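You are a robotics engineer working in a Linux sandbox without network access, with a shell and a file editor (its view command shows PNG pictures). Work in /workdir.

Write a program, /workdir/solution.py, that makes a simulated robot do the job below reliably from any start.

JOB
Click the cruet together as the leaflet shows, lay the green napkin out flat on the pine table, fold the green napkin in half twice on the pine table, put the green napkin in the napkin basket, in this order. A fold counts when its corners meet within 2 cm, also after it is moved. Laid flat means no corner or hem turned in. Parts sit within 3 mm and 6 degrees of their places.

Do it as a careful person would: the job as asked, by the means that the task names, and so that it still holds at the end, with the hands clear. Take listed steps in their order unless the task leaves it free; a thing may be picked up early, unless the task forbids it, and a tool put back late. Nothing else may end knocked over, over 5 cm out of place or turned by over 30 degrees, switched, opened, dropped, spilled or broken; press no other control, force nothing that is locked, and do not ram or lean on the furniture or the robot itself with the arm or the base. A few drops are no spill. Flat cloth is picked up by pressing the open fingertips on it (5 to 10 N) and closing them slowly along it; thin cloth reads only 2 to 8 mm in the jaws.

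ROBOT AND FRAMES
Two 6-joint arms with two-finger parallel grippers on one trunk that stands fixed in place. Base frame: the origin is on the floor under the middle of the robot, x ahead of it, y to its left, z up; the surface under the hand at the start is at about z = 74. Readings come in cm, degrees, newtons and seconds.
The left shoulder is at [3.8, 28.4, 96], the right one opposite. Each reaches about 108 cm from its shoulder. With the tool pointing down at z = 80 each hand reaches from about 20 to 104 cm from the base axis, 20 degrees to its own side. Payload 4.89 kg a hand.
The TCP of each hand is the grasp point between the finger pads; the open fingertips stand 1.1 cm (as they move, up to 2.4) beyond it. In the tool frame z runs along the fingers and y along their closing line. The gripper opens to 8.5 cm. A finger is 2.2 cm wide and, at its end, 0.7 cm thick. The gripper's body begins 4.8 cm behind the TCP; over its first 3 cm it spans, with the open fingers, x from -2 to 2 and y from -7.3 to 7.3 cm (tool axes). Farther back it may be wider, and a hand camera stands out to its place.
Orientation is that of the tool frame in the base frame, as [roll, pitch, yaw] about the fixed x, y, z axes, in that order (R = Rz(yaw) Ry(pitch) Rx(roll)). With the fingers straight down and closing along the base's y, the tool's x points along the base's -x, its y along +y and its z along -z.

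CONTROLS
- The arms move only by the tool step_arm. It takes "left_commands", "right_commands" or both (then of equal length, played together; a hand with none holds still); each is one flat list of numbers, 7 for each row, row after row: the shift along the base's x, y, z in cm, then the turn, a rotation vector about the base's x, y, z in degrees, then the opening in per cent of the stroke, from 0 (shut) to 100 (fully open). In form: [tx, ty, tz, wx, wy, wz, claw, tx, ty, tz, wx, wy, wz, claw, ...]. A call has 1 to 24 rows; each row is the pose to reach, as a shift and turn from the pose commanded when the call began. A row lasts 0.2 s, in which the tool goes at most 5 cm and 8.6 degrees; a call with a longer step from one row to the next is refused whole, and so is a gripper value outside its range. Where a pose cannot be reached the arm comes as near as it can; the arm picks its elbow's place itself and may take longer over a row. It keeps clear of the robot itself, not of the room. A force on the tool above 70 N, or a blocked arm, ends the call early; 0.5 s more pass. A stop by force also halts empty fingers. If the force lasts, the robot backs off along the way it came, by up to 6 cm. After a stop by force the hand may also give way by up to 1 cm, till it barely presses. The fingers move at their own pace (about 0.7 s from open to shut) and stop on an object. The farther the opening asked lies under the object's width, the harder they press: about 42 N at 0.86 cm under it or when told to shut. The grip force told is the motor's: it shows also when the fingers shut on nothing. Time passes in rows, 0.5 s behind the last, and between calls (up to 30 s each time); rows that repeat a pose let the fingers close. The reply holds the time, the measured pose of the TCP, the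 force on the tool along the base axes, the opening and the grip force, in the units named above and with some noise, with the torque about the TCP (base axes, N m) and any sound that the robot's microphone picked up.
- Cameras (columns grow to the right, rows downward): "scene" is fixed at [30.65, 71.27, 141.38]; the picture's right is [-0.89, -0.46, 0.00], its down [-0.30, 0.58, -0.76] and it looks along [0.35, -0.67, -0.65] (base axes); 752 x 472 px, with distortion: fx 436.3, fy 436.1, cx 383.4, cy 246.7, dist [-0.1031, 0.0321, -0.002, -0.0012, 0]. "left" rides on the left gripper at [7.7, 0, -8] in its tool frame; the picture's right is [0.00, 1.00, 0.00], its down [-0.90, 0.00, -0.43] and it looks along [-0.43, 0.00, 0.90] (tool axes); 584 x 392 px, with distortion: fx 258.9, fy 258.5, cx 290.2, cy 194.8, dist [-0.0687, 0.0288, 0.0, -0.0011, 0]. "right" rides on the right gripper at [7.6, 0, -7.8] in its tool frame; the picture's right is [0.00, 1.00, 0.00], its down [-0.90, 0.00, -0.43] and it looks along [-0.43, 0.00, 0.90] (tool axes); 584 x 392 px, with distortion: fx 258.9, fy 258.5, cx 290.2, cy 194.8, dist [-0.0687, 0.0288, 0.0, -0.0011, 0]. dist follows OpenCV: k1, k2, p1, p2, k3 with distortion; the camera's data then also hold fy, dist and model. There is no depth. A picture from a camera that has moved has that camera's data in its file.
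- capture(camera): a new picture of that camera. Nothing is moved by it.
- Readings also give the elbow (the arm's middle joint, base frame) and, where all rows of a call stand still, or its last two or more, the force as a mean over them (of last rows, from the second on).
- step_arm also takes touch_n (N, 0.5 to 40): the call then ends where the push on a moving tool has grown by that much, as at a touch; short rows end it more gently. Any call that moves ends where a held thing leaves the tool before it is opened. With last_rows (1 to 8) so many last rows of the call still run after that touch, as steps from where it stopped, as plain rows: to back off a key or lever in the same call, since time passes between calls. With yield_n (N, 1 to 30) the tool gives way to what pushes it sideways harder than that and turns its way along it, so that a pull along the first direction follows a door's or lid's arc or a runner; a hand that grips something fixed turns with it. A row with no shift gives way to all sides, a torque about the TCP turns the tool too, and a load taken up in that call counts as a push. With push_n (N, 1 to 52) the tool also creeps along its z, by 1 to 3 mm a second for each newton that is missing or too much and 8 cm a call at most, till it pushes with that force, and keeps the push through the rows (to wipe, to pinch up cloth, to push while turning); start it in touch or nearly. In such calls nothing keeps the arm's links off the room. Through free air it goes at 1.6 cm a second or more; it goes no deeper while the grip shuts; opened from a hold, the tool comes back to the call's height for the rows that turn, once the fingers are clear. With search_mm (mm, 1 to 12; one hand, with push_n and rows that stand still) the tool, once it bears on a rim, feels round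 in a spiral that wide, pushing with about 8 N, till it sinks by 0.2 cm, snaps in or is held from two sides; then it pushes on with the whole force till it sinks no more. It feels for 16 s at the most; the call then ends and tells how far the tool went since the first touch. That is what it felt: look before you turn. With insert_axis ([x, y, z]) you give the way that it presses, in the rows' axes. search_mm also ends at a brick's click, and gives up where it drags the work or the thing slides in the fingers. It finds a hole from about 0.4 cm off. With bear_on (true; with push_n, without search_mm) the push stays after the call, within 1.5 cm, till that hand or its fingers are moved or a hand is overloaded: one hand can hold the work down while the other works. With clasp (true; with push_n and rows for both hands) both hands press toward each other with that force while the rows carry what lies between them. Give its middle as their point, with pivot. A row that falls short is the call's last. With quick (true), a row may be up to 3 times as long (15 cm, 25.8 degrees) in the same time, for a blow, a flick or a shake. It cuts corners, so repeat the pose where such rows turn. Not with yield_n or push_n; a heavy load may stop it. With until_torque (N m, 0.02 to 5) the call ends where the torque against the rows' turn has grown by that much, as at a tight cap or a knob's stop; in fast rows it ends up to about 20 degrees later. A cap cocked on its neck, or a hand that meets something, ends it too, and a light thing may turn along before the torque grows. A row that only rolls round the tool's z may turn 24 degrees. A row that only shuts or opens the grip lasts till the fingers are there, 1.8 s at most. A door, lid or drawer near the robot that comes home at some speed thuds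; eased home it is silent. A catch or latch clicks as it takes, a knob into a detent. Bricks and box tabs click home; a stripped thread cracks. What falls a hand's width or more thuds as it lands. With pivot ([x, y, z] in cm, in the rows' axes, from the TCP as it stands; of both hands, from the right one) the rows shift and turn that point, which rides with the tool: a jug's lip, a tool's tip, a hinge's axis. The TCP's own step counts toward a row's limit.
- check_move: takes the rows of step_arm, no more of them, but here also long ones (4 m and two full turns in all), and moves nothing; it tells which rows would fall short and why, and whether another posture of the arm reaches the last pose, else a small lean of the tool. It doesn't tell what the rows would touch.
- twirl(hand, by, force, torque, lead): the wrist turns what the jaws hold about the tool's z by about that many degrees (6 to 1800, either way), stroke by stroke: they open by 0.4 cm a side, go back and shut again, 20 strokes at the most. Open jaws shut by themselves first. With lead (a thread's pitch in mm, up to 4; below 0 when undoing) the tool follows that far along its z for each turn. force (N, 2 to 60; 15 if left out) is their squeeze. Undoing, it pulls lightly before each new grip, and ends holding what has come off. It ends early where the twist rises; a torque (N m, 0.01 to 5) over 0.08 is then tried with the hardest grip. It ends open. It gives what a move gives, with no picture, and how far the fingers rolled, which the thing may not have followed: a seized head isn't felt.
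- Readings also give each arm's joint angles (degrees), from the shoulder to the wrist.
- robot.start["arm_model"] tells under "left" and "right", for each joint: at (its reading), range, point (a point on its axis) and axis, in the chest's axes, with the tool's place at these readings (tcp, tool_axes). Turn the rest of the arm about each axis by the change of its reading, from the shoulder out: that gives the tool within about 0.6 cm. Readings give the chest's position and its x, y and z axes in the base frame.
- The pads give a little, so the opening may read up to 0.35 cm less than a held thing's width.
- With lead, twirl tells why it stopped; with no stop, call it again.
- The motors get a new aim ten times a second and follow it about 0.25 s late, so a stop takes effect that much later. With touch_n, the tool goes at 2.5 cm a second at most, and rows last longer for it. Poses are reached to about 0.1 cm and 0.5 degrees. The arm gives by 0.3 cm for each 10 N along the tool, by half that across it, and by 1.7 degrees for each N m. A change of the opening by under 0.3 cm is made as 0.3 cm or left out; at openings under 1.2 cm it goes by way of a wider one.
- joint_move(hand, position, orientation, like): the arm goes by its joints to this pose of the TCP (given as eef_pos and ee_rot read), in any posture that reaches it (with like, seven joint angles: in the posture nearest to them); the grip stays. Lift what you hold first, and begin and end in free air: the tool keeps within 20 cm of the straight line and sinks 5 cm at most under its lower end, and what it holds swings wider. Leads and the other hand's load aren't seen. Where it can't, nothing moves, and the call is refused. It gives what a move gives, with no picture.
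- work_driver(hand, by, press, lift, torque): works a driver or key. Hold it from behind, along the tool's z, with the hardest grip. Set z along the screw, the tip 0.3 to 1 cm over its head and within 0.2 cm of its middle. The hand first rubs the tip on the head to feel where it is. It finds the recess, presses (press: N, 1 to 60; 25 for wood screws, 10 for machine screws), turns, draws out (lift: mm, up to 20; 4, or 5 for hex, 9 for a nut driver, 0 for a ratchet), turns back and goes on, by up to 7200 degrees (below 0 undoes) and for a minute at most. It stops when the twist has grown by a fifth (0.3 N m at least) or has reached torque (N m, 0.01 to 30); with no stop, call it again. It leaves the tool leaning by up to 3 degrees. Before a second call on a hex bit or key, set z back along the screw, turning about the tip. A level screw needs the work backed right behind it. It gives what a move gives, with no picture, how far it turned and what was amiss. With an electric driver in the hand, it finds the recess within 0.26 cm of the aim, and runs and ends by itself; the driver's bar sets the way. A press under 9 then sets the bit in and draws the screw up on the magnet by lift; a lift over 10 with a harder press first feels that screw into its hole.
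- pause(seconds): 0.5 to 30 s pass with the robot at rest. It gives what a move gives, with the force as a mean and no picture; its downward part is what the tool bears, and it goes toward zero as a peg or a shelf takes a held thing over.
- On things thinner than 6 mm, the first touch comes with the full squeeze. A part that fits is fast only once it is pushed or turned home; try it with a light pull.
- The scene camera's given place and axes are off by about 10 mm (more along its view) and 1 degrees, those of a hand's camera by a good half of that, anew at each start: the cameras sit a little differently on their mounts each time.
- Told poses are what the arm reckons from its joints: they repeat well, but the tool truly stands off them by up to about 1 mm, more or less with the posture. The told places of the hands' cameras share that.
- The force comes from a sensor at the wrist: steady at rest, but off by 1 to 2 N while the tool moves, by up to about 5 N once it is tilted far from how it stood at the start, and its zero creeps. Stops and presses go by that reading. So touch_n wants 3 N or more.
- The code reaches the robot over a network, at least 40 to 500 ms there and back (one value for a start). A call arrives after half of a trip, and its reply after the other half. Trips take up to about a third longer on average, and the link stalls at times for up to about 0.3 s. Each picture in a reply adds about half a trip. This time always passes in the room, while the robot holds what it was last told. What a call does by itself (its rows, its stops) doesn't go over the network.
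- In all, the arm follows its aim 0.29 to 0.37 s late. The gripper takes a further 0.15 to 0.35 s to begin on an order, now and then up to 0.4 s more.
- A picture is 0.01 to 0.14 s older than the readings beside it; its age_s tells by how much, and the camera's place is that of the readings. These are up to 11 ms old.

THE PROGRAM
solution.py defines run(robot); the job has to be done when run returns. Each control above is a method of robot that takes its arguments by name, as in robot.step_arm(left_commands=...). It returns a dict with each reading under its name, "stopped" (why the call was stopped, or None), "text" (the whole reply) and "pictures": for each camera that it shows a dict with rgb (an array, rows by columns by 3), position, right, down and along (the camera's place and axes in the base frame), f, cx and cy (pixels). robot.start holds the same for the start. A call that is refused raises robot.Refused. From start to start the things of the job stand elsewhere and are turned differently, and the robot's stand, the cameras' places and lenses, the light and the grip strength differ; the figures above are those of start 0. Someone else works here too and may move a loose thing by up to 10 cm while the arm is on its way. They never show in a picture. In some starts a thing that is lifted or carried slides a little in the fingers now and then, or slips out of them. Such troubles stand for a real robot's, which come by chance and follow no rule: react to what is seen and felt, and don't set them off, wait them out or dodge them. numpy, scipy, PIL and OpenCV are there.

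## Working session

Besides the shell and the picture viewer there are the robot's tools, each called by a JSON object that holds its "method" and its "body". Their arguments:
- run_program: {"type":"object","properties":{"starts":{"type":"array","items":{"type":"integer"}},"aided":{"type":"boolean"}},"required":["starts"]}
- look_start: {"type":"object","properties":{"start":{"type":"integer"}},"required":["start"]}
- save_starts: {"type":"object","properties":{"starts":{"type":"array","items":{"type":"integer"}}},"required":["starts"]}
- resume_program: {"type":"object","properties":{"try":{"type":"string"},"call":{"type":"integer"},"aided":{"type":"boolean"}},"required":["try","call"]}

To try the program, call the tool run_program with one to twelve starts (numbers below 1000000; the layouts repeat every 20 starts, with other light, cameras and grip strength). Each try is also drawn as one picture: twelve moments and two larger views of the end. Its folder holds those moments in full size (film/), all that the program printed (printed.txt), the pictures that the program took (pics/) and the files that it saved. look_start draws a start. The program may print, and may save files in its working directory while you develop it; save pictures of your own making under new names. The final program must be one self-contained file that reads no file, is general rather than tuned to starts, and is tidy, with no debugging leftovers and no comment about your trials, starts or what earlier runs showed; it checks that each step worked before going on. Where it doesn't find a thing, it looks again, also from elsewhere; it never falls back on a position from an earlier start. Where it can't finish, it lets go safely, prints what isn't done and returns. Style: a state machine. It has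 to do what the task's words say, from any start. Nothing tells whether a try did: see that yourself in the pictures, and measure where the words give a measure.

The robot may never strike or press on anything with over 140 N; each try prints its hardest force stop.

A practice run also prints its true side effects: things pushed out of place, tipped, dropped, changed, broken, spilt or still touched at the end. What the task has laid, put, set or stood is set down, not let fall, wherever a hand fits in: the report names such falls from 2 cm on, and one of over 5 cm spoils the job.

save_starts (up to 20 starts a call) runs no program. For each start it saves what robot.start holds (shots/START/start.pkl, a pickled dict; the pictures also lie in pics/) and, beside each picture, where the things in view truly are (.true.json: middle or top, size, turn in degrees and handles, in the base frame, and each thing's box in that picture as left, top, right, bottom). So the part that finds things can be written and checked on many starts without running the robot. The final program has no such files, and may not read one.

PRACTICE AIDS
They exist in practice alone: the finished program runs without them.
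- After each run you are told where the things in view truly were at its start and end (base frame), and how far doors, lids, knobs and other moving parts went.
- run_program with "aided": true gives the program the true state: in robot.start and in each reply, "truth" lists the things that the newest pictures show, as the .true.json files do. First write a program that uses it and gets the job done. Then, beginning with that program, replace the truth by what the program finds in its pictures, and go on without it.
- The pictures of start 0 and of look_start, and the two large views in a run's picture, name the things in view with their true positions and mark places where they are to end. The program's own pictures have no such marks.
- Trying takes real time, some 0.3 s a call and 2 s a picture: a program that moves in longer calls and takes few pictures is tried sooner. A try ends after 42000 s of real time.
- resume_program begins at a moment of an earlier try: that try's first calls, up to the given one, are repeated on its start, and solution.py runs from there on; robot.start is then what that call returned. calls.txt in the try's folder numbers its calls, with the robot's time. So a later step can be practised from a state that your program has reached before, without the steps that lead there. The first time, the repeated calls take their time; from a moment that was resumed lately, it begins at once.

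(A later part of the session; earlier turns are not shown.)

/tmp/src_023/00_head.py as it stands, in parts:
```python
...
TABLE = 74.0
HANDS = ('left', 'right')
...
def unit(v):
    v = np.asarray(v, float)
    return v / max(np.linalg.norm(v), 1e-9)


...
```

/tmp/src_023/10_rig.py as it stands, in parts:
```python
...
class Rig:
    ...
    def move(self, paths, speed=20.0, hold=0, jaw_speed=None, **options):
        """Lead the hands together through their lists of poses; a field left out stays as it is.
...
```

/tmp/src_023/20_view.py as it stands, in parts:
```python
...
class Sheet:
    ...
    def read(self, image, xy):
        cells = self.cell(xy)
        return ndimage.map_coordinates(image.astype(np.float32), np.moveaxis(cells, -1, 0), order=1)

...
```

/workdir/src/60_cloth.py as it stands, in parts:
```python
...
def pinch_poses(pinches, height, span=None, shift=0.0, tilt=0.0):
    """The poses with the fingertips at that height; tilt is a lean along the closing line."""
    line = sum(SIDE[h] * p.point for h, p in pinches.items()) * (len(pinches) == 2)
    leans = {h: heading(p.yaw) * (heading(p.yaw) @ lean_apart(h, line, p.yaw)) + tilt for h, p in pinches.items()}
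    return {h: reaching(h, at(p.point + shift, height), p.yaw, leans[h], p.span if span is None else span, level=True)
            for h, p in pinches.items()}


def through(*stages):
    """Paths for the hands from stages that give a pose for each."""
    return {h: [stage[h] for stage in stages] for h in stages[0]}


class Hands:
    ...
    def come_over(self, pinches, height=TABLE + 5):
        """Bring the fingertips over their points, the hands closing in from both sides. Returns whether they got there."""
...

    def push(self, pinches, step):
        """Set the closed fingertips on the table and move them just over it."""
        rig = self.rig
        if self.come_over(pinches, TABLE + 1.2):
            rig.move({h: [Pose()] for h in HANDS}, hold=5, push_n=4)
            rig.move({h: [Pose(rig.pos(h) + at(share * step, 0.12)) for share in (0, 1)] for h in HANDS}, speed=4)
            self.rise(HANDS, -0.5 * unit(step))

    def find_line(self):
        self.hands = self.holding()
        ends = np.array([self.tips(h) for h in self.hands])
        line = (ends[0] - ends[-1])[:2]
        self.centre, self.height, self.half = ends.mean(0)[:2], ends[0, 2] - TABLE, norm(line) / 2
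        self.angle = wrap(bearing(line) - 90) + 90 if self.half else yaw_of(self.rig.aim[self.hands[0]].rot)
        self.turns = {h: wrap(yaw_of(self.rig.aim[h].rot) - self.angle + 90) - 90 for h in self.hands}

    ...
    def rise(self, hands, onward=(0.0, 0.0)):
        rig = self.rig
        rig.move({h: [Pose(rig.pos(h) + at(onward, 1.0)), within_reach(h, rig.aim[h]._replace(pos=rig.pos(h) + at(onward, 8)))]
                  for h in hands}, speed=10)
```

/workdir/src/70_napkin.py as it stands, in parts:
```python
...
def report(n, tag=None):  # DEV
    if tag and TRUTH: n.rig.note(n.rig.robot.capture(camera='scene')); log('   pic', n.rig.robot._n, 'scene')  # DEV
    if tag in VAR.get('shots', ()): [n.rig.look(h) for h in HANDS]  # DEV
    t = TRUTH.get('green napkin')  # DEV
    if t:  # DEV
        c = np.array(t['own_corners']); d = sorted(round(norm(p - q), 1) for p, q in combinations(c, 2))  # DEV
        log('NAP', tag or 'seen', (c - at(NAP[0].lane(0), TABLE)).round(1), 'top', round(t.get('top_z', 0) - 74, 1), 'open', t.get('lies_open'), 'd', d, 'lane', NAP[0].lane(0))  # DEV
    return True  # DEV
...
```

```bash
cd /workdir && cat src/90_main.py src/xs.py src/x28.py src/xl.py tools/build.py tools/g.sh
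```

```text
# ---------------------------------------------------------------- the job

class Job:
    """The state machine: each state does one step, checks it and returns the next state."""

    def __init__(self, robot):
        self.rig = Rig(robot)
        self.done = 0
        self.tries = Counter()

    def attempt(self, what, limit):
        self.tries[what] += 1
        if self.tries[what] > limit:
            raise Trouble(f'{what} failed {limit} times')

    def survey(self):
        self.attempt('finding the things', 4)
        rig, turn = self.rig, self.tries['finding the things'] - 1
        ahead, spread = ((60, 26), (68, 20), (54, 36), (72, 34))[turn]
        rig.travel({h: within_reach(h, camera_pose([ahead, spread * SIDE[h] - 12, TABLE], 46, 0, 25.5 - 5 * turn))
                    ._replace(opening=WIDE) for h in HANDS})
        self.views = {}
        for hand in HANDS:
            rig.wood[hand] = np.zeros(3)
            view = rig.look(hand)
            rig.wood[hand] = wood_tone(view)
            view.tone -= np.float32(rig.wood[hand])
            self.views[hand] = [view]
        views, sheet = [views[0] for views in self.views.values()], Sheet((65, -10), 60, 0.4)
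        edge = find_table_edge(views)
        self.patch = [] if edge is None else green_patch(views, sheet, edge + 1)
        return self.calibrate if len(self.patch) * sheet.step ** 2 > 40 else self.survey

    def calibrate(self):
        rig, target = self.rig, at(self.patch.mean(0), TABLE + 1)
        for hand, other in (HANDS, HANDS[::-1]):
            if rig.mount[hand].any():
                self.views[hand][0].remount(rig.mount[hand])
                continue
            rig.park(other)
            for yaw, pitch, distance, aside in ((0, 25, 30, 16), (60, 25, 28, -10), (60, -5, 28, 0),
                                                (0, 25, 28, -16), (-60, 25, 28, 10), (-60, -5, 28, 0)):
                self.views[hand].append(rig.view(hand, target + aside * down(yaw)[:, 1], distance, yaw, pitch))
            mount = find_mount(self.views[hand])
            if mount is None:
                return self.survey
            rig.mount[hand] = mount
        __import__('pickle').dump((rig.mount, rig.wood), open('cal.pkl', 'wb'))  # DEV
        return self.find_things

    def find_things(self):
        views = [views[0] for views in self.views.values()]
        self.edge = find_table_edge(views)
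        if self.edge is None:
            return self.survey
        middle = (self.edge + 25, -10)
        self.basket, tray = (find_box(views, box, self.edge, middle, 55) for box in (BASKET, TRAY))
        stand = find_disc(views, self.edge, middle, 55)
        if self.basket is None or tray is None or stand is None:
            return self.survey
        self.rig.park('left')
        self.cruet = Cruet(self.rig, self.edge, tray, stand)
        self.cruet.see_parts()
        return self.make_room

    def make_room(self):
        """The stand is set up beside the tray, so that the napkin can be spread without touching it."""
        if self.cruet.stand_is_aside():
            if SKIP: return self.begin_napkin  # DEV
            return self.fetch_part
        self.attempt('moving the stand', 6)
        self.cruet.carry_stand(self.patch)
        return self.make_room

    def fetch_part(self):
        cruet = self.cruet
        self.part = part = PARTS[len(cruet.seated)]
        self.attempt(f'seating the {part.name}', 6)
        if part not in cruet.places:
            cruet.see_parts(wide=self.tries[f'seating the {part.name}'] > 2)
        if part in cruet.places and cruet.pick(part):
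            return self.seat_part
        cruet.places.pop(part, None)
        return self.fetch_part

    def seat_part(self):
        cruet, part = self.cruet, self.part
        if not cruet.bring(part):
            cruet.let_go(part)
            return self.fetch_part
        self.snapped, place = cruet.seat(part)
        if part.snaps and not self.snapped:
            self.snapped = cruet.press(part, place)
        return self.check_part

    def check_part(self):
        cruet, part = self.cruet, self.part
        if not cruet.sits(part):
            return self.fetch_part
        if part.snaps and not self.snapped:
            self.attempt(f'pressing the {part.name} home', 2)
            self.snapped = cruet.press(part, cruet.sockets[part.socket])
            return self.check_part
        cruet.seated.append(part)
        if len(cruet.seated) < len(PARTS):
            return self.fetch_part
        return self.begin_napkin

    def begin_napkin(self):
        self.done = 1
        self.napkin = Napkin(self.rig, self.edge, self.basket, self.cruet.tray)
        self.areas, self.smoothed = [], 0
        self.napkin.see()
        return self.check_flat

    def check_flat(self):
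        self.done, napkin = 1, self.napkin
        flaws = napkin.outline.flaws() if napkin.in_lane() else None
        if flaws is not None and SKIP and (len(self.areas) >= 5 or self.rig.reply['time'] > SKIP - 170): flaws = []  # DEV
        if flaws is None or (flaws and self.smoothed > 2):
            return self.lay_out
        if not flaws:
            self.done = 2
            return self.fold_once
        self.smoothed += 1
        napkin.smooth(flaws[self.smoothed % len(flaws)])
        napkin.see()
        return self.check_flat

    def lay_out(self):
        self.attempt('laying the napkin flat', 20)
        napkin = self.napkin
        self.areas.append(napkin.outline.area / SIZE ** 2)
        stuck = len(self.areas) > 3 and max(self.areas[-3:]) < min(0.65, max(self.areas[:-3]) + 0.03)
        grips = napkin.hem_grips() if napkin.in_lane() and not stuck else None
        if grips is None:
            return self.shake_out
        napkin.lay_out(*grips)
        self.smoothed = 0
        napkin.see()
        return self.check_flat

    def shake_out(self):
        self.attempt('shaking the napkin out', 8)
        self.done, self.areas = 1, []
        self.napkin.shake_out()
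        self.napkin.see()
        return self.check_flat

    def fold_once(self):
        self.attempt('folding the napkin', 8)
        self.napkin.fold_once()
        if not self.napkin.see().is_folded(FLAT, FLAT / 2):
            return self.check_flat
        self.done, self.length = 3, FLAT
        return self.push_to_edge

    def push_to_edge(self):
        """All layers of the folded napkin can be taken only where they stand out over the table's edge."""
        self.attempt('pushing the napkin to the edge', 16)
        napkin = self.napkin
        napkin.push_to_edge(self.length)
        napkin.see(z=TABLE + 0.4)
        return self.check_overhang

    def check_overhang(self):
        napkin = self.napkin
        overhang = napkin.overhang(self.length)
        log('OVERHANG', overhang)  # DEV
        if overhang > OVERHANG + 1.8 or not napkin.outline.is_folded(self.length - max(overhang, 0), FLAT / 2):
            return self.shake_out
        if overhang < OVERHANG - 0.7:
            return self.push_to_edge
        return self.fold_again if self.done == 3 else self.stow

    def fold_again(self):
        self.attempt('folding the napkin again', 8)
        self.napkin.fold_again()
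        if not self.napkin.see(z=TABLE + 0.5).is_folded(FLAT / 2, FLAT / 2):
            return self.check_overhang
        self.done, self.length = 4, FLAT / 2
        return self.push_to_edge

    def stow(self):
        self.attempt('putting the napkin in the basket', 6)
        napkin = self.napkin
        napkin.stow()
        outline = napkin.see(napkin.basket.centre + [4, -4], TABLE + 1.0)
        if napkin.basket.gap(outline.points).max() > 0:
            napkin.see(z=TABLE + 0.5)
            return self.check_overhang
        if not outline.is_folded(FLAT / 2, FLAT / 2):
            return self.shake_out
        self.done = 5
        return None


STEPS = ('click the cruet together', 'lay the napkin flat', 'fold it once', 'fold it again', 'put it in the basket')


SKIP = 0  # DEV
def run(robot):
    job = Job(robot)
    state = job.survey
    try:
        while state:
            log('STATE', state.__name__)  # DEV
            if SKIP and job.rig.reply['time'] > SKIP: break  # DEV
            state = state()
    except (Trouble, robot.Refused) as trouble:
        print('Stopped:', trouble)
    job.rig.park(*HANDS)
    left = STEPS[job.done:]
    print('Not done: ' + '; '.join(left) if left else 'All done.')
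SKIP=900
def setup(robot):
    job=Job(robot); r=job.rig
    r.mount={'left':np.array([-0.2445,-0.2058,-0.003,0.0193,0.0121,-0.1297]),'right':np.array([0.3969,-0.0023,0.0179,0.041,0.545,-0.418])}
    r.wood={'left':np.array([5.485,5.3375,5.024]),'right':np.array([5.561,5.493,5.170])}
    __import__('pickle').dump((r.mount,r.wood),open('cal.pkl','wb'))
    job.napkin=Napkin(r,36.5,BASKET._replace(centre=np.array([51.3,32.2]),yaw=0.),TRAY._replace(centre=np.array([53,-34.85]),yaw=7.))
    return job
def run(robot):
    import traceback
    try: trial(setup(robot))
    except Exception: log(traceback.format_exc()); print('ERR')
def tc(): return np.array(TRUTH['green napkin']['own_corners'])
def tq(r,tag): log('  TQ',tag,*[(h[0],r.reply[h+'_torque'],r.reply[h+'_ee_rot']) for h in HANDS])
def staged(n,pinches,force,stages):
    r=n.rig; hands=n.hands; hands.pinches=pinches; before=tc()
    hands.come_over(pinches,TABLE); r.move({h:[p] for h,p in pinch_poses(pinches,TABLE+.9).items()},speed=5,hold=2); tq(r,'free')
    r.move({h:[Pose()] for h in HANDS},hold=7,push_n=force); tq(r,'pressed')
    for o in stages:
        r.move({h:[Pose(opening=o)] for h in HANDS},jaw_speed=3.0,push_n=force); tq(r,o)
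        r.look('left'); log('  MOVED',(tc()-before)[:,:2])
    r.move({h:[Pose(opening=0.)] for h in HANDS}); r.move({h:[Pose(r.pos(h)+.8*UP)] for h in HANDS},speed=5,hold=2)
    report(n,'gathered'); hands.find_line(); d=tc()-before; log('  MOVED',d[:,:2]); return d
def twophase(n,pinches,force,gather,rise,diag=True):
    r=n.rig; hands=n.hands; hands.pinches=pinches; before=tc()
    def mv():
        if diag: r.look('left'); log('  MOVED',(tc()-before)[:,:2])
    hands.come_over(pinches,TABLE); r.move({h:[p] for h,p in pinch_poses(pinches,TABLE+.6).items()},speed=5,hold=1)
    r.move({h:[Pose()] for h in HANDS},hold=6,push_n=force)
    r.move({h:[Pose(opening=p.span-gather)] for h,p in pinches.items()},jaw_speed=2.5,push_n=force); mv()
    z=np.mean([(r.pos(h)+tips_offset(r.aim[h].rot,r.width(h)))[2] for h in HANDS]); log('Z',z); z+=rise
    span=pinches['left'].span-gather
    def poses(o): return pinch_poses({h:p._replace(span=o) for h,p in pinches.items()},z)
    r.move({h:[poses(o)[h] for o in (span,span,span-.8,span-1.6,2.0)] for h in HANDS},jaw_speed=4.0); mv()
    r.move({h:[poses(.55)[h]] for h in HANDS},jaw_speed=4.0,hold=1)
    r.move({h:[Pose(opening=0.)] for h in HANDS}); r.move({h:[Pose(r.pos(h)+.8*UP)] for h in HANDS},speed=5,hold=2)
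    report(n,'gathered'); hands.find_line(); d=tc()-before; log('  MOVED',d[:,:2]); return d
def tipz(r,h): return (r.pos(h)+tips_offset(r.aim[h].rot,r.width(h)))[2]
def gather3(n,pinches,force,upto,rise):
    r=n.rig; hands=n.hands; hands.pinches=pinches; before=tc()
    def mv(): r.look('right'); log('  MOVED',(tc()-before)[:,:2])
    hands.come_over(pinches,TABLE); r.move({h:[p] for h,p in pinch_poses(pinches,TABLE+.6).items()},speed=5,hold=1)
    r.move({h:[Pose()] for h in HANDS},hold=6,push_n=force)
    r.move({h:[Pose(opening=upto)] for h,p in pinches.items()},jaw_speed=2.5,push_n=force); mv()
    r.move({h:[Pose(r.pos(h)+rise*UP)] for h in HANDS},hold=1); mv()
    r.move({h:[Pose(opening=1.0)] for h in HANDS},jaw_speed=3.0,hold=1)
    r.move({h:[Pose(opening=0.)] for h in HANDS}); r.move({h:[Pose(r.pos(h)+.5*UP)] for h in HANDS},speed=5,hold=2)
    report(n,'gathered'); hands.find_line(); d=tc()-before; log('  MOVED',d[:,:2]); return d
def flap_pose(hands,h,way,along,height,lean,opening):
    arm=hands.half*heading(hands.angle); yaw=hands.angle+hands.turns[h]
    return reaching(h,at(hands.centre+SIDE[h]*arm+along*way,TABLE+height),yaw,lean*way+lean_apart(h,2*arm,yaw),opening,level=True)
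def trial(job):
    n=job.napkin; VAR.update(shots=('under','raised','gathered','laid','released'))
    n.track=lambda d:np.array([n.edge+d,-3.])
    n.see(); job.done,job.length=3,FLAT; state=job.push_to_edge
    while state and state!=job.shake_out and job.rig.reply['time']<520:
        log('STATE',state.__name__); state=state()
LAY={(87.5, -20.5, -4): 0, (87.5, -35.5, 134): 1, (82.5, -30.5, -163): 2, (77.5, -20.5, 118): 3, (72.5, -30.5, 33): 4, (77.5, -20.5, 92): 5, (82.5, -25.5, -32): 6, (72.5, -30.5, 107): 7, (92.5, -35.5, -114): 8, (77.5, -35.5, -48): 9, (72.5, -35.5, 63): 10, (72.5, -30.5, -113): 11, (82.5, -25.5, 72): 12, (82.5, -25.5, 90): 13, (77.5, -20.5, -20): 14, (77.5, -25.5, -65): 15, (92.5, -30.5, 60): 16, (82.5, -20.5, -87): 17, (82.5, -15.5, 7): 18, (92.5, -25.5, 46): 19}
def layout(): return LAY[(*TRUTH['pine table']['top'][:2],round(_yaw0))]
_begin=Job.begin_napkin; _cal=Job.calibrate
def calibrate(self):
    global _yaw0; _yaw0=TRUTH['cruet stand']['yaw']; return _cal(self)
def begin_napkin(self):
    VAR.update(variant(layout())); log('VAR',VAR); return _begin(self)
Job.begin_napkin=begin_napkin; Job.calibrate=calibrate
_run=run
def run(robot):
    try: _run(robot)
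    except Exception as e:
        import traceback; log(traceback.format_exc()); print('ERR',repr(e)[:200])
import sys,glob,re
# build.py [final | experiment files...]
mods=sorted(glob.glob('/workdir/src/[0-9][0-9]_*.py'))
s=''.join(open(m).read() for m in mods)
if sys.argv[1:]==['final']:
    s=''.join(l for l in s.splitlines(True) if not l.rstrip().endswith('# DEV'))
    s=re.sub(r'\n{4,}','\n\n\n',s); s=re.sub(r'\n\n\n(    def |TABLE)',r'\n\n\1',s).rstrip()+'\n'
else:
    for x in sys.argv[1:]: s+='\n'+open('/workdir/src/'+x+'.py').read()
open('/workdir/solution.py','w').write(s)
compile(s,'solution.py','exec'); print(len(s.splitlines()),'lines')
cd /workdir; d=$(ls -d runs/0* | tail -1); echo $d; grep -E 'PRESSED|CLAMPED|PINCH|NAP|SIGHT|FOLDED|Error|stopped|push_n' $d/log.txt | cut -c1-200
```

{"method": "resume_program", "body": {"try": "024_start3", "call": 178, "aided": true}}

```text
start 3: the program ran to its end; ended at 419 s after 35 calls; force stops 0; side effects: none; picture: runs/034_start3/film.png
truly, at the start (base frame, cm): cruet stand middle [53.6, -14.8, 75.5], turned 118.0 degrees; cruet salt pot middle [53.5, -38.4, 76.9], turned -83.0 degrees; cruet pepper pot middle [52.7, -31.6, 76.9], turned -83.0 degrees; pick holder middle [60.9, -37.4, 77.1], turned -83.0 degrees; cruet handle middle [60.1, -30.7, 80.4], turned -83.0 degrees; white cruet top middle [45.2, -32.5, 75.1], turned -83.0 degrees; black cruet top middle [46.0, -39.3, 75.1], turned -83.0 degrees; green napkin middle [52.0, 8.2, 75.6], its own corners [[62.2, 11.2, 75.0], [58.3, 0.2, 74.1], [56.8, 0.4, 77.2], [37.0, 13.9, 74.1]], 38% lying open; pine table top [77.5, -20.5, 74.0], turned -90.0 degrees; linen basket top [51.7, 32.5, 74.5], turned -90.0 degrees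; cruet tray middle [53.1, -35.0, 75.7], turned -83.0 degrees; napkin basket middle [51.7, 32.5, 76.0], turned -90.0 degrees
truly, at the end (base frame, cm): cruet stand middle [55.1, -53.6, 75.5], turned 114.0 degrees; cruet salt pot middle [53.5, -38.4, 76.9], turned -83.0 degrees; cruet pepper pot middle [52.7, -31.6, 76.9], turned -83.0 degrees; pick holder middle [60.9, -37.4, 77.1], turned -83.0 degrees; cruet handle middle [60.1, -30.7, 80.4], turned -83.0 degrees; white cruet top middle [45.2, -32.5, 75.1], turned -83.0 degrees; black cruet top middle [46.0, -39.3, 75.1], turned -83.0 degrees; green napkin middle [53.7, -7.9, 74.2], its own corners [[68.9, -1.7, 74.1], [39.5, -1.1, 74.2], [39.6, -0.9, 74.3], [68.1, -1.3, 74.1]], 50% lying open; pine table top [77.5, -20.5, 74.0], turned -90.0 degrees; linen basket top [51.7, 32.5, 74.5], turned -90.0 degrees; napkin basket middle [51.7, 32.5, 76.0], turned -90.0 degrees; cruet tray middle [53.1, -35.0, 75.7], turned -83.0 degrees
```

```bash
cd /workdir && cat runs/034*/log.txt | cut -c1-260 | head -80; ls runs/034*/pics
```

```text
#2 t=348.9 l [56.19, 11.37, 108.25] F[0.2, -0.6, 0.2] w8.53 g0.1 r [56.22, -12.56, 108.22] F[0.1, -0.4, 1.3] w8.53 g0.1   
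   pic 3 left
   pic 4 right
box 21.6 [51.35, 32.2] 0.0 0.91
box 14.0 [53.15, -35.0] 7.0 1.02
NAP seen [[32.5, -0.8, 0.1], [3.0, -0.5, 0.2], [3.1, -0.3, 0.3], [32.1, -0.2, 0.1]] top 1.5 open 0.51 d [0.2, 0.7, 29.0, 29.1, 29.4, 29.5] lane [36.5, -0.6]
STATE push_to_edge
#5 t=354.0 l [70.54, 4.72, 88.35] F[-0.3, 0.2, 0.2] w0.0 g22.6 r [70.47, -21.01, 88.36] F[-0.7, 0.1, 1.1] w0.0 g24.2   
#6 t=356.1 l [70.53, -2.12, 77.66] F[0.3, -0.1, 0.4] w0.0 g22.3 r [70.56, -14.16, 77.66] F[-1.2, -1.1, 0.6] w0.0 g23.8   
#7 t=358.1 l [70.49, -2.15, 76.68] F[0.1, -0.1, 0.2] w0.0 g22.4 r [70.5, -14.19, 77.21] F[-1.2, -1.3, 1.1] w0.0 g24.2 push_n  
#8 t=360.8 l [64.33, -2.18, 76.81] F[0.4, -0.2, 0.3] w0.0 g21.5 r [64.27, -14.16, 77.32] F[-0.1, -0.7, 0.6] w0.0 g24.3   
#9 t=362.6 l [64.76, -2.19, 84.76] F[0.1, 0.1, -0.2] w0.0 g22.1 r [64.77, -14.14, 85.34] F[-1.0, -0.9, 0.3] w0.0 g24.3   
#10 t=366.5 l [56.16, 11.42, 108.24] F[0.4, 0.0, -0.2] w8.47 g0.0 r [56.2, -12.57, 108.24] F[-0.8, 0.3, 0.6] w8.53 g0.1   
   pic 11 left
   pic 12 right
box 21.6 [51.35, 32.2] 0.0 0.93
box 14.0 [53.15, -35.0] 7.0 1.02
NAP seen [[32.4, -1.0, 0.1], [3.0, -0.5, 0.2], [3.1, -0.3, 0.3], [31.6, -0.5, 0.1]] top 1.6 open 0.51 d [0.2, 0.9, 28.5, 28.6, 29.3, 29.4] lane [36.5, -0.6]
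STATE check_overhang
OVERHANG -2.07
FOLDED? [28.63, 14.39] [29.17, 14.92] 0.96
STATE push_to_edge
#13 t=370.9 l [69.97, 4.37, 88.4] F[0.1, 0.0, 0.4] w0.0 g23.7 r [70.07, -21.14, 88.43] F[-1.1, -0.5, 1.5] w0.0 g24.4   
#14 t=373.0 l [69.95, -2.37, 77.6] F[0.1, 0.6, 0.1] w0.0 g22.7 r [70.01, -14.35, 77.63] F[-1.0, -0.9, 1.5] w0.0 g24.1   
#15 t=375.0 l [69.99, -2.45, 76.68] F[0.0, 0.1, -0.2] w0.0 g23.2 r [70.0, -14.35, 77.29] F[-0.2, -0.2, 1.1] w0.0 g24.4 push_n  
#16 t=377.6 l [64.27, -2.47, 76.84] F[0.3, 0.3, 0.1] w0.0 g23.2 r [64.33, -14.32, 77.44] F[-0.7, -0.3, 0.0] w0.0 g24.6   
#17 t=379.5 l [64.77, -2.42, 84.81] F[0.2, 0.6, -0.3] w0.0 g23.2 r [64.82, -14.36, 85.41] F[-0.8, -0.8, 0.3] w0.0 g24.5   
#18 t=383.3 l [56.18, 11.43, 108.21] F[0.1, -0.3, -0.4] w8.53 g0.0 r [56.15, -12.58, 108.24] F[-0.5, -0.3, 0.1] w8.53 g0.1   
   pic 19 left
   pic 20 right
box 21.6 [51.4, 32.2] 0.0 0.93
box 14.0 [53.15, -35.0] 7.0 1.02
NAP seen [[32.4, -1.1, 0.1], [3.0, -0.5, 0.2], [3.1, -0.3, 0.3], [31.6, -0.6, 0.1]] top 1.7 open 0.51 d [0.2, 0.9, 28.5, 28.6, 29.3, 29.4] lane [36.5, -0.6]
STATE check_overhang
OVERHANG -2.02
FOLDED? [28.57, 14.39] [29.22, 15.09] 0.94
STATE push_to_edge
#21 t=388.3 l [70.01, 4.38, 88.37] F[0.0, 0.4, -0.1] w0.0 g24.6 r [69.97, -21.27, 88.32] F[-0.5, 0.1, 0.3] w0.0 g21.9   
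#22 t=390.4 l [69.93, -2.36, 77.69] F[0.2, 0.2, 0.3] w0.0 g24.4 r [69.96, -14.47, 77.66] F[-0.6, -1.2, 0.5] w0.0 g22.1   
#23 t=392.4 l [69.98, -2.48, 76.69] F[0.1, -0.4, 0.3] w0.0 g24.3 r [69.96, -14.39, 76.87] F[-1.0, -1.2, 1.0] w0.0 g22.1 push_n  
#24 t=395.0 l [64.33, -2.47, 76.79] F[0.4, -0.2, 0.1] w0.0 g24.1 r [64.26, -14.41, 76.97] F[-0.9, 0.2, 0.0] w0.0 g22.1   
#25 t=396.9 l [64.8, -2.46, 84.77] F[-0.3, -0.2, -0.1] w0.0 g24.5 r [64.79, -14.41, 84.97] F[-0.4, -0.4, 0.7] w0.0 g21.6   
#26 t=400.7 l [56.15, 11.4, 108.19] F[0.4, -0.7, 0.1] w8.53 g0.0 r [56.2, -12.52, 108.24] F[-0.1, -0.4, 0.3] w8.53 g0.1   
   pic 27 left
   pic 28 right
box 21.6 [51.3, 32.2] 0.0 0.91
box 14.0 [53.0, -35.0] 7.0 1.03
NAP seen [[32.4, -1.2, 0.1], [3.0, -0.5, 0.2], [3.1, -0.3, 0.3], [31.6, -0.7, 0.1]] top 1.8 open 0.5 d [0.2, 0.9, 28.5, 28.6, 29.3, 29.4] lane [36.5, -0.6]
STATE check_overhang
OVERHANG -2.1
FOLDED? [28.68, 14.46] [29.2, 15.08] 0.95
STATE push_to_edge
#29 t=405.8 l [70.03, 4.38, 88.38] F[0.0, 0.0, 0.0] w0.0 g24.0 r [70.07, -21.26, 88.41] F[-0.7, 0.2, 0.7] w0.0 g21.5   
#30 t=407.8 l [70.01, -2.42, 77.69] F[-0.1, -0.1, 0.0] w0.0 g24.3 r [70.03, -14.45, 77.66] F[-1.1, -0.4, 0.8] w0.0 g21.2   
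#31 t=409.9 l [70.04, -2.51, 76.7] F[0.2, -0.2, 0.5] w0.0 g24.1 r [70.04, -14.36, 76.99] F[-1.1, -0.1, 0.6] w0.0 g21.4 push_n  
#32 t=412.5 l [64.29, -2.51, 76.81] F[0.5, -0.2, 0.0] w0.0 g23.7 r [64.26, -14.38, 77.14] F[-0.9, -0.5, 0.6] w0.0 g21.5   
#33 t=414.4 l [64.75, -2.46, 84.78] F[0.4, 0.6, -0.1] w0.0 g24.7 r [64.79, -14.37, 85.15] F[-1.2, -1.0, 0.2] w0.0 g21.1   
#34 t=418.2 l [56.15, 11.42, 108.25] F[0.0, -0.5, 0.4] w8.53 g0.1 r [56.22, -12.65, 108.21] F[-0.4, -0.5, 0.6] w8.53 g0.1   
   pic 35 left
   pic 36 right
box 21.6 [51.35, 32.2] 0.0 0.91
box 14.0 [53.0, -35.0] 7.0 1.03
NAP seen [[32.4, -1.1, 0.1], [3.0, -0.5, 0.2], [3.1, -0.3, 0.3], [31.6, -0.7, 0.1]] top 1.8 open 0.5 d [0.2, 0.9, 28.5, 28.6, 29.3, 29.4] lane [36.5, -0.6]
STATE check_overhang
OVERHANG -2.04
FOLDED? [28.61, 14.33] [29.15, 16.25] 0.87
219_left.json
219_left.png
220_right.json
220_right.png
228_left.json
228_left.png
229_right.json
229_right.png
237_left.json
237_left.png
238_right.json
238_right.png
245_left.json
245_left.png
246_right.json
246_right.png
254_left.json
254_left.png
255_right.json
255_right.png
```

```bash
cd /workdir && python3 - <<'E'
import re
p='src/60_cloth.py'; s=open(p).read()
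old=s[s.index('    def push(self'):s.index('    def find_line')]
new='''    def push(self, pinches, step):
        """Set the closed fingertips on the table and slide them along it."""
        if self.come_over(pinches, TABLE + 1.2):
            self.rig.move(through(*(pinch_poses(pinches, TABLE - 0.05, shift=share * step) for share in (0, 0, 1))), speed=3, hold=1)
            report(self, 'pushed')  # DEV
            self.rise(HANDS, -0.5 * unit(step))

'''
s=s.replace(old,new); open(p,'w').write(s)
E
sed -i "s/shots=('under'/shots=('pushed','under'/" src/x28.py; python3 tools/build.py xs x28; cat src/10_rig.py
```

```text
1804 lines
# ---------------------------------------------------------------- arms

Pose = namedtuple('Pose', 'pos rot opening', defaults=(None, None, None))


def down(yaw=0.0, pitch=0.0, lean=(0.0, 0.0)):
    """Fingers down. At yaw 0 they close along y with the camera toward the robot. A positive
    pitch swings them toward the camera's side; lean swings them toward the base's x and y."""
    turn = Rotation.from_rotvec([lean[1], -lean[0], 0], degrees=True)
    return (turn * Rotation.from_euler('yz', [pitch, yaw], degrees=True)).as_matrix() @ np.diag([-1.0, 1, -1])


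def yaw_of(rot):
    return wrap(bearing(rot[:2, 1]) - 90)


def yaw_closing(direction, near=0.0):
    """The yaw nearest to `near` at which the fingers close along the direction."""
    return near + wrap(bearing(direction) - 90 - near, 180)


def tip(opening):
    """How far the fingertips stand beyond the TCP; they swing on an arc as they close."""
    return float(np.sqrt(5.715 ** 2 - (opening / 2 - 0.6) ** 2) - 3.3)


def reach_margin(hand, pos, rot):
    """How much the arm has to spare before it is stretched out."""
    wrist = pos - 24.2 * rot[:, 2] - [6.0, 42.0 * SIDE[hand], 96.0]
    radial = np.sqrt(max(wrist[0] ** 2 + wrist[1] ** 2 - 12.7 ** 2, 1.0))
    outward = heading(bearing(wrist) + SIDE[hand] * np.degrees(np.arctan2(12.7, radial)))
    link = unit([-rot[2, 2], rot[:2, 2] @ outward])
    return 81.6 - norm(np.array([radial, wrist[2]]) - 10.0 * link)


def within_reach(hand, pose):
    """The pose, drawn toward the shoulder as far as the arm needs."""
    pos = np.array(pose.pos, float)
    while reach_margin(hand, pos, pose.rot) < 1.5:
        pos += unit([6.0, 42.0 * SIDE[hand], 96.0] - pos) * [1, 1, 0]
    return pose._replace(pos=pos)


def clearance(pos, yaw, opening, posts):
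    """The least gap between a hand that points down and upright posts, given as (place, radius, top)."""
    half = opening / 2
    blocks = ((-1.1, 1.1, half + 0.8, -tip(opening)), (-1.4, 1.4, half + 2.2, 0.3),
              (-2.0, 2.0, max(half + 3.2, 6.3), 3.8), (-4.5, 4.5, 4.5, 6.5), (2.0, 10.5, 3.5, 5.0))
    if not posts:
        return np.inf
    places, radius, top = (np.array(column, float) for column in zip(*posts))
    x, y = ((places - pos[:2]) @ down(yaw)[:2, :2]).T
    return min(np.maximum(np.hypot(np.clip(x, back, front) - x, np.maximum(np.abs(y) - side, 0)) - radius,
                          pos[2] + low - top).min() for back, front, side, low in blocks)


def hand_gap(left, right):
    """The least gap between the two hands at these poses; each hand is taken as a cluster of balls."""
    clusters = []
    for pos, rot, opening in (left, right):
        half = opening / 2
        jaw = np.array([(0, half + 0.4, 1.0, 1.2), (0, half + 1.2, -1.5, 1.5),
                        (0, max(4.4, half + 1.2), -4.5, 2.0), (0, max(4.4, half + 1.2), -7.5, 2.0)])
        body = [(0, 0, -9, 4.2), (0, 0, -14, 4.4), (0, 0, -19, 4.5), (0, 0, -24, 5.5), (8.3, 0, -9.3, 2.8), (5, 0, -11, 2)]
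        balls = np.vstack([jaw, jaw * [1, -1, 1, 1], body])
        clusters.append((pos + balls[:, :3] @ rot.T, balls[:, 3]))
    (a, radii_a), (b, radii_b) = clusters
    return float((np.linalg.norm(a[:, None] - b, axis=-1) - radii_a[:, None] - radii_b).min())


class Rig:
    """Both arms, moved along absolute poses."""

    ROW = 0.2
    TRAVEL = TABLE + 18
    GIVE = 0.02

    def __init__(self, robot):
        self.robot = robot
        self.reply = robot.start
        if 'left_eef_pos' not in self.reply: self.reply = robot.pause(seconds=0.5)  # DEV
        self.aim = {h: Pose(*self.measured(h), 0.0 if self.grip(h) > 5 else self.width(h)) for h in HANDS}
        self.unsure = set()
        self.heard = ''
        self.mount = {h: np.zeros(6) for h in HANDS}
        self.wood = {h: np.zeros(3) for h in HANDS}
        self.note(robot.start)  # DEV

    def note(self, o):  # DEV
        t = o.get('truth') or []  # DEV
        TRUTH.update({x['name']: x for x in (t['things'] if isinstance(t, dict) else t)})  # DEV

    def measured(self, hand):
        rot = Rotation.from_euler('xyz', self.reply[hand + '_ee_rot'], degrees=True).as_matrix()
        return np.array(self.reply[hand + '_eef_pos']), rot

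    def pos(self, hand):
        return self.measured(hand)[0]

    def force(self, hand):
        return np.array(self.reply[hand + '_ft_force'])

    def width(self, hand):
        return self.reply[hand + '_gripper_width']

    def grip(self, hand):
        return self.reply[hand + '_grasp_force']

    def move(self, paths, speed=20.0, hold=0, jaw_speed=None, **options):
        """Lead the hands together through their lists of poses; a field left out stays as it is.
        Returns None, or why the move ended early."""
        rows = self._rows(paths, speed, jaw_speed)
        rows = rows or [{h: self.aim[h] for h in paths}]
        rows += [rows[-1]] * hold
        self.heard = ''
        gaps = [hand_gap(*(row.get(h, self.aim[h]) for h in HANDS)) for row in [self.aim] + rows]
        if min(gaps) < min(0, gaps[0] - 0.1):
            log('TOO CLOSE', min(gaps), [p.pos for p in rows[-1].values()])  # DEV
            return 'the hands would meet'
        for first in range(0, len(rows), 24):
            reason = self._play(rows[first:first + 24], options)
            if reason:
                return reason
        return None

    def go(self, hand, pos=None, rot=None, opening=None, **options):
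        return self.move({hand: [Pose(pos, rot, opening)]}, **options)

    def shift(self, hands, step, opening=None, **options):
        hands = [hands] if isinstance(hands, str) else hands
        return self.move({h: [Pose(self.aim[h].pos + step, None, opening)] for h in hands}, **options)

    def go_exactly(self, hand, pos, rot=None, opening=None, speed=15.0):
        """Move through free air and take out what error is left."""
        reason = self.go(hand, pos, rot, opening, speed=speed, hold=2)
        if not reason and norm(self.pos(hand) - pos) > 0.025:
            self.aim[hand] = self.aim[hand]._replace(pos=self.pos(hand))
            reason = self.go(hand, pos, hold=1)
        return reason

    def travel(self, goals, above=TRAVEL, **options):
        """Bring hands to their poses by way of a safe height, turning the wrist through its middle."""
        paths = {}
        for hand, goal in goals.items():
            now = self.aim[hand]
            rot = now.rot if goal.rot is None else goal.rot
            far = norm((goal.pos - now.pos)[:2]) > 2 or Rotation.from_matrix(rot @ now.rot.T).magnitude() > 0.1
            first, last = (at(pos, max(pos[2], above * far)) for pos in (now.pos, goal.pos))
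            half = Rotation.from_matrix([now.rot, rot]).mean().as_matrix()
            if abs(yaw_of(rot) - yaw_of(now.rot)) > 150:
                half = down((yaw_of(rot) + yaw_of(now.rot)) / 2)
            way = Pose(first, now.rot), Pose((first + last) / 2, half, goal.opening), Pose(last, rot)
            paths[hand] = [within_reach(hand, pose) if far else pose for pose in way] + [Pose(goal.pos)]
        return self.move(paths, speed=24.0, **{'hold': 1, **options})

    def park(self, *hands):
        goals = {h: Pose(np.array([48.0, 52.0 * SIDE[h], 106.0]), down(), WIDE) for h in hands}
        goals = {h: goal for h, goal in goals.items() if norm(goal.pos - self.aim[h].pos) > 1}
        if goals:
            self.travel(goals, hold=0)

    def view(self, hand, target, distance, yaw=0.0, pitch=25.5):
        """A picture of the target with the hand open and empty."""
        pose = within_reach(hand, camera_pose(target, distance, yaw, pitch))
        self.travel({hand: pose._replace(opening=WIDE)})
        return self.look(hand)

    def look(self, camera):
        reply = self.robot.capture(camera=camera)
        self.note(reply)  # DEV
        log('   pic', self.robot._n, camera)  # DEV
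        return View(reply['pictures'][camera], self.mount[camera], self.wood[camera], self.width(camera),
                    holding=self.grip(camera) > 3)

    def _rows(self, paths, speed, jaw_speed):
        rows, last = [], {h: self.aim[h] for h in paths}
        for poses in zip(*paths.values()):
            goal = {h: Pose(*(old if new is None else new for old, new in zip(last[h], pose)))
                    for h, pose in zip(paths, poses)}
            step = {h: np.asarray(goal[h].pos, float) - last[h].pos for h in paths}
            turn = {h: Rotation.from_matrix(goal[h].rot @ last[h].rot.T).as_rotvec(degrees=True) for h in paths}
            jaws = {h: goal[h].opening - last[h].opening for h in paths}
            count = max(max(norm(step[h]) / (speed * self.ROW), norm(turn[h]) / 8.0,
                            abs(jaws[h]) / (jaw_speed * self.ROW) if jaw_speed else 0.0) for h in paths)
            count = int(np.ceil(max(count, max(abs(change) for change in jaws.values()) > 0) - 1e-6))
            for share in np.arange(1, count + 1) / count:
                rows.append({h: Pose(last[h].pos + share * step[h],
                                     Rotation.from_rotvec(share * turn[h], degrees=True).as_matrix() @ last[h].rot,
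                                     last[h].opening + jaws[h] * (share if jaw_speed else 1.0)) for h in paths})
            last = goal
        return rows

    def _play(self, rows, options):
        commands = {}
        for hand in rows[0]:
            flat, base = [], self.aim[hand]
            for pos, rot, opening in (row[hand] for row in rows):
                turn = Rotation.from_matrix(rot @ base.rot.T).as_rotvec(degrees=True)
                flat += [*(pos - base.pos), *turn, np.clip(100 * opening / WIDE, 0, 100)]
            commands[hand + '_commands'] = [float(x) for x in flat]
        self.reply = self.robot.step_arm(**commands, **options)
        reason = self.reply['stopped']
        self.heard += ' '.join(line for line in self.reply['text'].split('\n') if line.startswith('heard'))
        for hand, goal in rows[-1].items():
            pos, rot = self.measured(hand)
            force = self.force(hand)
            loaded = norm(force) > 3
            yielded = pos - self.GIVE * force * loaded
            turned = np.degrees(Rotation.from_matrix(rot @ goal.rot.T).magnitude()) > 3
            short = norm(yielded - goal.pos) > 1.2 or turned
            if self.reply['stopped'] or short or 'push_n' in options:
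                goal = Pose(yielded, rot if turned else goal.rot, goal.opening)
                self.unsure.add(hand)
                if short and not reason and 'push_n' not in options:
                    reason = 'fell short'
            elif hand in self.unsure and not loaded:
                goal = goal._replace(pos=pos)
                self.unsure.discard(hand)
            self.aim[hand] = goal
        o = self.reply; extra = [l[:160] for l in o['text'].split('\n') if not l.startswith(('left', 'right', 'chest', 'time', 'stopped', 'stops so'))]  # DEV
        log(f"#{self.robot._n} t={o['time']}", *[f"{h[0]} {o[h+'_eef_pos']} F{o[h+'_ft_force']} w{o[h+'_gripper_width']} g{o[h+'_grasp_force']}" for h in rows[0]], ' '.join(options), (reason or '')[:75], extra or '')  # DEV
        return reason
```

{"method": "resume_program", "body": {"try": "024_start3", "call": 178, "aided": true}}

```text
start 3: the program ran to its end; ended at 429 s after 58 calls; force stops 0; side effects: none; picture: runs/035_start3/film.png
truly, at the start (base frame, cm): cruet stand middle [53.6, -14.8, 75.5], turned 118.0 degrees; cruet salt pot middle [53.5, -38.4, 76.9], turned -83.0 degrees; cruet pepper pot middle [52.7, -31.6, 76.9], turned -83.0 degrees; pick holder middle [60.9, -37.4, 77.1], turned -83.0 degrees; cruet handle middle [60.1, -30.7, 80.4], turned -83.0 degrees; white cruet top middle [45.2, -32.5, 75.1], turned -83.0 degrees; black cruet top middle [46.0, -39.3, 75.1], turned -83.0 degrees; green napkin middle [52.0, 8.2, 75.6], its own corners [[62.2, 11.2, 75.0], [58.3, 0.2, 74.1], [56.8, 0.4, 77.2], [37.0, 13.9, 74.1]], 38% lying open; pine table top [77.5, -20.5, 74.0], turned -90.0 degrees; linen basket top [51.7, 32.5, 74.5], turned -90.0 degrees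; cruet tray middle [53.1, -35.0, 75.7], turned -83.0 degrees; napkin basket middle [51.7, 32.5, 76.0], turned -90.0 degrees
truly, at the end (base frame, cm): cruet stand middle [55.1, -53.6, 75.5], turned 114.0 degrees; cruet salt pot middle [53.5, -38.4, 76.9], turned -83.0 degrees; cruet pepper pot middle [52.7, -31.6, 76.9], turned -83.0 degrees; pick holder middle [60.9, -37.4, 77.1], turned -83.0 degrees; cruet handle middle [60.1, -30.7, 80.4], turned -83.0 degrees; white cruet top middle [45.2, -32.5, 75.1], turned -83.0 degrees; black cruet top middle [46.0, -39.3, 75.1], turned -83.0 degrees; green napkin middle [45.8, -5.3, 74.6], its own corners [[36.1, -1.5, 74.0], [46.2, -9.0, 74.4], [41.7, 4.5, 74.1], [37.6, 1.0, 74.1]], 30% lying open; pine table top [77.5, -20.5, 74.0], turned -90.0 degrees; linen basket top [51.7, 32.5, 74.5], turned -90.0 degrees; napkin basket middle [51.7, 32.5, 76.0], turned -90.0 degrees; cruet tray middle [53.1, -35.0, 75.7], turned -83.0 degrees
```

```bash
cd /workdir && grep -v '^box' runs/035*/log.txt | cut -c1-220 | head -120; ls runs/035*/pics | grep png | tr '\n' ' '
```

```text
#2 t=348.9 l [56.19, 11.37, 108.25] F[0.2, -0.6, 0.2] w8.53 g0.1 r [56.22, -12.56, 108.22] F[0.1, -0.4, 1.3] w8.53 g0.1   
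   pic 3 left
   pic 4 right
NAP seen [[32.5, -0.8, 0.1], [3.0, -0.5, 0.2], [3.1, -0.3, 0.3], [32.1, -0.2, 0.1]] top 1.5 open 0.51 d [0.2, 0.7, 29.0, 29.1, 29.4, 29.5] lane [36.5, -0.6]
STATE push_to_edge
#5 t=353.3 l [70.59, 4.68, 88.39] F[0.6, 0.1, 0.1] w0.0 g22.6 r [70.51, -21.01, 88.35] F[-0.4, -0.1, 1.4] w0.0 g24.2   
#6 t=355.4 l [70.54, -2.1, 77.64] F[0.2, 0.2, -0.1] w0.0 g22.3 r [70.5, -14.22, 77.65] F[-0.9, -0.5, 0.3] w0.0 g23.8   
#7 t=359.2 l [64.35, -2.11, 76.5] F[1.8, 0.6, 2.5] w0.0 g23.1 r [64.32, -14.21, 76.55] F[1.3, 0.2, 4.0] w0.0 g24.2   
   pic 8 scene
   pic 9 left
   pic 10 right
NAP pushed [[27.2, -0.7, 0.0], [-0.5, -0.3, 0.1], [-0.3, -0.1, 0.2], [27.2, -0.2, 0.1]] top 1.3 open 0.5 d [0.3, 0.5, 27.5, 27.5, 27.7, 27.7] lane [36.5, -0.6]
#11 t=361.9 l [64.83, -2.07, 84.46] F[0.1, 0.0, -0.1] w0.0 g22.3 r [64.77, -14.22, 84.52] F[-0.7, -0.7, 0.8] w0.0 g23.9   
#12 t=365.9 l [56.21, 11.36, 108.2] F[0.0, 0.1, -0.2] w8.47 g0.1 r [56.19, -12.61, 108.21] F[-0.8, -0.3, 0.6] w8.53 g0.0   
   pic 13 left
   pic 14 right
#15 t=368.6 l [47.22, 19.39, 108.19] F[-0.1, 0.1, -0.1] w8.47 g0.0 r [47.22, -20.63, 108.21] F[-0.2, -0.2, 0.3] w8.53 g0.1   
   pic 16 left
   pic 17 right
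NAP seen [[28.1, -0.6, 0.1], [-0.5, -0.3, 0.1], [-0.3, -0.1, 0.2], [28.0, -0.2, 0.1]] top 1.3 open 0.51 d [0.3, 0.4, 28.3, 28.4, 28.5, 28.6] lane [36.5, -0.6]
STATE check_overhang
OVERHANG 1.5
FOLDED? [27.74, 14.28] [28.01, 14.7] 0.98
STATE fold_again
#18 t=374.6 l [34.56, -2.12, 82.43] F[0.8, 1.1, 0.2] w8.0 g0.0 r [34.57, -13.87, 82.48] F[-1.0, -0.6, -1.2] w8.0 g0.0   
#19 t=377.1 l [38.24, -2.14, 74.64] F[0.6, 1.4, -0.2] w8.0 g0.1 r [38.24, -13.88, 74.63] F[-1.8, -0.5, -1.8] w8.0 g0.0   
   pic 20 scene
   pic 21 left
   pic 22 right
NAP under [[28.1, -0.6, 0.1], [-0.5, -0.3, 0.1], [-0.3, -0.1, 0.2], [28.0, -0.2, 0.1]] top 1.3 open 0.51 d [0.3, 0.4, 28.3, 28.4, 28.5, 28.6] lane [36.5, -0.6]
#23 t=380.4 l [38.17, -2.12, 78.02] F[0.9, 1.1, -0.9] w6.99 g0.1 r [38.2, -13.89, 78.0] F[-1.2, 0.0, -2.9] w6.99 g0.0   
   pic 24 scene
   pic 25 left
   pic 26 right
NAP raised [[28.1, -0.6, 0.1], [-0.5, -0.3, 0.2], [-0.2, -0.1, 0.6], [28.0, -0.2, 0.1]] top 1.5 open 0.5 d [0.4, 0.5, 28.2, 28.3, 28.5, 28.6] lane [36.5, -0.6]
#27 t=383.9 l [35.02, -2.06, 76.82] F[1.2, 1.3, -0.3] w0.49 g0.0 r [35.02, -14.03, 76.83] F[-1.4, 0.4, -1.6] w0.64 g0.1   
#28 t=385.3 l [35.03, -2.06, 76.87] F[1.4, 1.4, 1.7] w0.17 g29.6 r [35.02, -14.03, 76.83] F[-1.6, -0.1, -1.6] w0.2 g28.2   
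#29 t=386.8 l [35.02, -2.05, 77.31] F[0.6, 1.1, -0.4] w0.17 g29.5 r [35.02, -14.03, 77.29] F[-1.2, -0.6, -1.6] w0.2 g27.9   
PINCH {'left': 0.17, 'right': 0.2} [29.5, 27.9] 
   pic 30 scene
   pic 31 left
   pic 32 right
NAP gathered [[28.1, -0.6, 0.1], [-0.9, -0.1, 0.1], [-0.1, 0.0, 1.2], [28.0, -0.3, 0.1]] top 2.4 open 0.51 d [0.3, 1.4, 28.1, 28.2, 28.9, 29.0] lane [36.5, -0.6]
#33 t=392.8 l [33.48, 3.01, 92.47] F[0.0, 0.0, 0.0] w0.17 g29.4 r [33.45, -8.99, 92.54] F[-0.8, -0.2, 0.5] w0.2 g28.0   
#34 t=397.0 l [65.49, 3.02, 79.46] F[0.0, -0.3, 0.0] w0.17 g29.9 r [65.5, -9.03, 79.5] F[-0.9, -1.0, 0.6] w0.2 g27.6   
   pic 35 scene
NAP drawn [[0.5, -1.1, 0.1], [21.7, -10.9, 0.7], [28.9, 5.0, 2.8], [1.5, 1.5, 0.1]] top 4.3 open 0.47 d [2.8, 17.6, 23.4, 23.7, 27.8, 29.2] lane [36.5, -0.6]
#36 t=400.3 l [53.63, 3.02, 89.0] F[0.6, -0.6, -0.1] w0.17 g30.1 r [53.65, -9.01, 89.0] F[-0.4, -0.3, 0.5] w0.2 g27.9   
   pic 37 scene
NAP top [[0.5, -1.1, 0.1], [13.4, -9.2, 3.9], [17.1, 5.0, 12.4], [1.5, 1.5, 0.1]] top 13.8 open 0.32 d [2.8, 15.7, 16.4, 17.0, 20.2, 21.5] lane [36.5, -0.6]
#38 t=404.1 l [39.14, 2.95, 77.68] F[1.2, 1.2, -0.1] w0.17 g29.9 r [39.11, -8.96, 77.63] F[-1.0, -0.2, -1.3] w0.2 g27.8   
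   pic 39 scene
   pic 40 left
   pic 41 right
NAP laid [[0.3, -1.1, 0.1], [10.5, -7.9, 0.3], [4.1, 5.0, 1.5], [1.5, 1.5, 0.1]] top 3.0 open 0.29 d [2.9, 4.6, 7.3, 12.3, 13.0, 14.5] lane [36.5, -0.6]
#42 t=407.0 l [39.15, 2.95, 77.69] F[1.4, 1.4, 0.0] w1.97 g0.1 r [39.12, -8.95, 77.65] F[-0.8, -0.5, -1.1] w2.0 g0.0   
#43 t=408.8 l [38.13, 2.97, 85.65] F[1.1, 0.9, -0.7] w1.97 g0.1 r [38.12, -8.97, 85.68] F[-1.4, 0.0, -2.7] w2.0 g0.1   
   pic 44 scene
   pic 45 left
   pic 46 right
NAP released [[-0.4, -0.9, 0.0], [9.7, -8.3, 0.4], [4.4, 4.9, 0.1], [1.1, 1.6, 0.1]] top 2.7 open 0.3 d [2.9, 4.7, 7.5, 12.5, 13.1, 14.2] lane [36.5, -0.6]
#47 t=412.3 l [39.87, 2.97, 77.6] F[0.1, -0.2, 0.0] w0.0 g24.2 r [39.88, -9.01, 77.61] F[-1.2, -0.4, 0.6] w0.0 g23.4   
#48 t=414.1 l [39.86, 2.91, 76.8] F[0.4, -0.8, 0.3] w0.0 g24.0 r [39.85, -8.92, 77.08] F[-0.9, -0.9, 1.0] w0.0 g22.9 push_n  
#49 t=415.4 l [39.9, 2.96, 81.5] F[0.1, -0.3, -0.2] w0.0 g23.9 r [39.93, -9.01, 81.56] F[-1.4, -0.6, 0.2] w0.0 g23.3   
   pic 50 scene
NAP patted [[-0.4, -0.9, 0.0], [9.7, -8.3, 0.4], [4.5, 5.0, 0.1], [1.1, 1.6, 0.1]] top 2.7 open 0.3 d [2.9, 4.8, 7.7, 12.5, 13.1, 14.3] lane [36.5, -0.6]
#51 t=418.4 l [52.12, 3.05, 77.53] F[0.1, -0.2, 0.4] w0.0 g24.5 r [52.09, -9.06, 77.58] F[-1.2, 0.0, 0.2] w0.0 g23.9   
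#52 t=420.3 l [52.06, 2.9, 76.7] F[0.3, -0.2, 0.3] w0.0 g23.9 r [52.1, -8.93, 76.89] F[0.1, 0.0, 2.5] w0.0 g23.8 push_n  
#53 t=421.5 l [52.1, 3.06, 81.51] F[-0.1, -0.4, -0.4] w0.0 g24.0 r [52.07, -9.03, 81.39] F[-0.8, -0.5, 0.1] w0.0 g23.4   
#54 t=425.6 l [56.2, 11.36, 108.2] F[0.2, -0.2, 0.1] w8.53 g0.0 r [56.2, -12.59, 108.25] F[-0.7, -0.4, 0.3] w8.53 g0.1   
   pic 55 left
   pic 56 right
#57 t=428.1 l [47.24, 19.39, 108.17] F[0.7, -0.2, 0.3] w8.53 g0.0 r [47.18, -20.56, 108.24] F[-0.1, 0.0, 0.7] w8.53 g0.2   
   pic 58 left
   pic 59 right
NAP seen [[-0.4, -0.9, 0.0], [9.7, -8.4, 0.4], [5.2, 5.1, 0.1], [1.1, 1.6, 0.1]] top 2.4 open 0.3 d [2.9, 5.4, 8.2, 12.6, 13.2, 14.2] lane [36.5, -0.6]
FOLDED? [14.79, 15.18] [16.74, 17.3] 0.81
STATE check_overhang
OVERHANG 13.23
219_left.png 220_right.png 224_scene.png 225_left.png 226_right.png 229_left.png 230_right.png 232_left.png 233_right.png 236_scene.png 237_left.png 238_right.png 240_scene.png 241_left.png 242_right.png 246_scene.png 247_left.png 248_right.png 251_scene.png 253_scene.png 255_scene.png 256_left.png 257_right.png 260_scene.png 261_left.png 262_right.png 266_scene.png 271_left.png 272_right.png 274_left.png 275_right.png 
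```

```bash
cd /workdir; cat tools/rows.py; python3 tools/rows.py 035_start3 2 1 225_left 226_right 237_left 238_right 241_left 242_right 247_left 248_right
```

```text
import cv2,numpy as np,sys,glob
# rows.py run cols scale names... lower part of hand pictures
run=glob.glob(f'runs/{sys.argv[1]}*')[0]; c=int(sys.argv[2]); s=float(sys.argv[3]); ims=[]
for n in sys.argv[4:]:
    im=cv2.imread(sorted(glob.glob(f'{run}/pics/{n}*.png'))[0]); im=im[:262] if n.endswith('_') else im[130:392]
    im=cv2.resize(im,None,fx=s,fy=s,interpolation=cv2.INTER_CUBIC); cv2.putText(im,n,(4,14),0,.5,(255,255,0),1); ims.append(im)
while len(ims)%c: ims.append(ims[0]*0)
cv2.imwrite('v/a.png',np.vstack([np.hstack(ims[i:i+c]) for i in range(0,len(ims),c)]))
```

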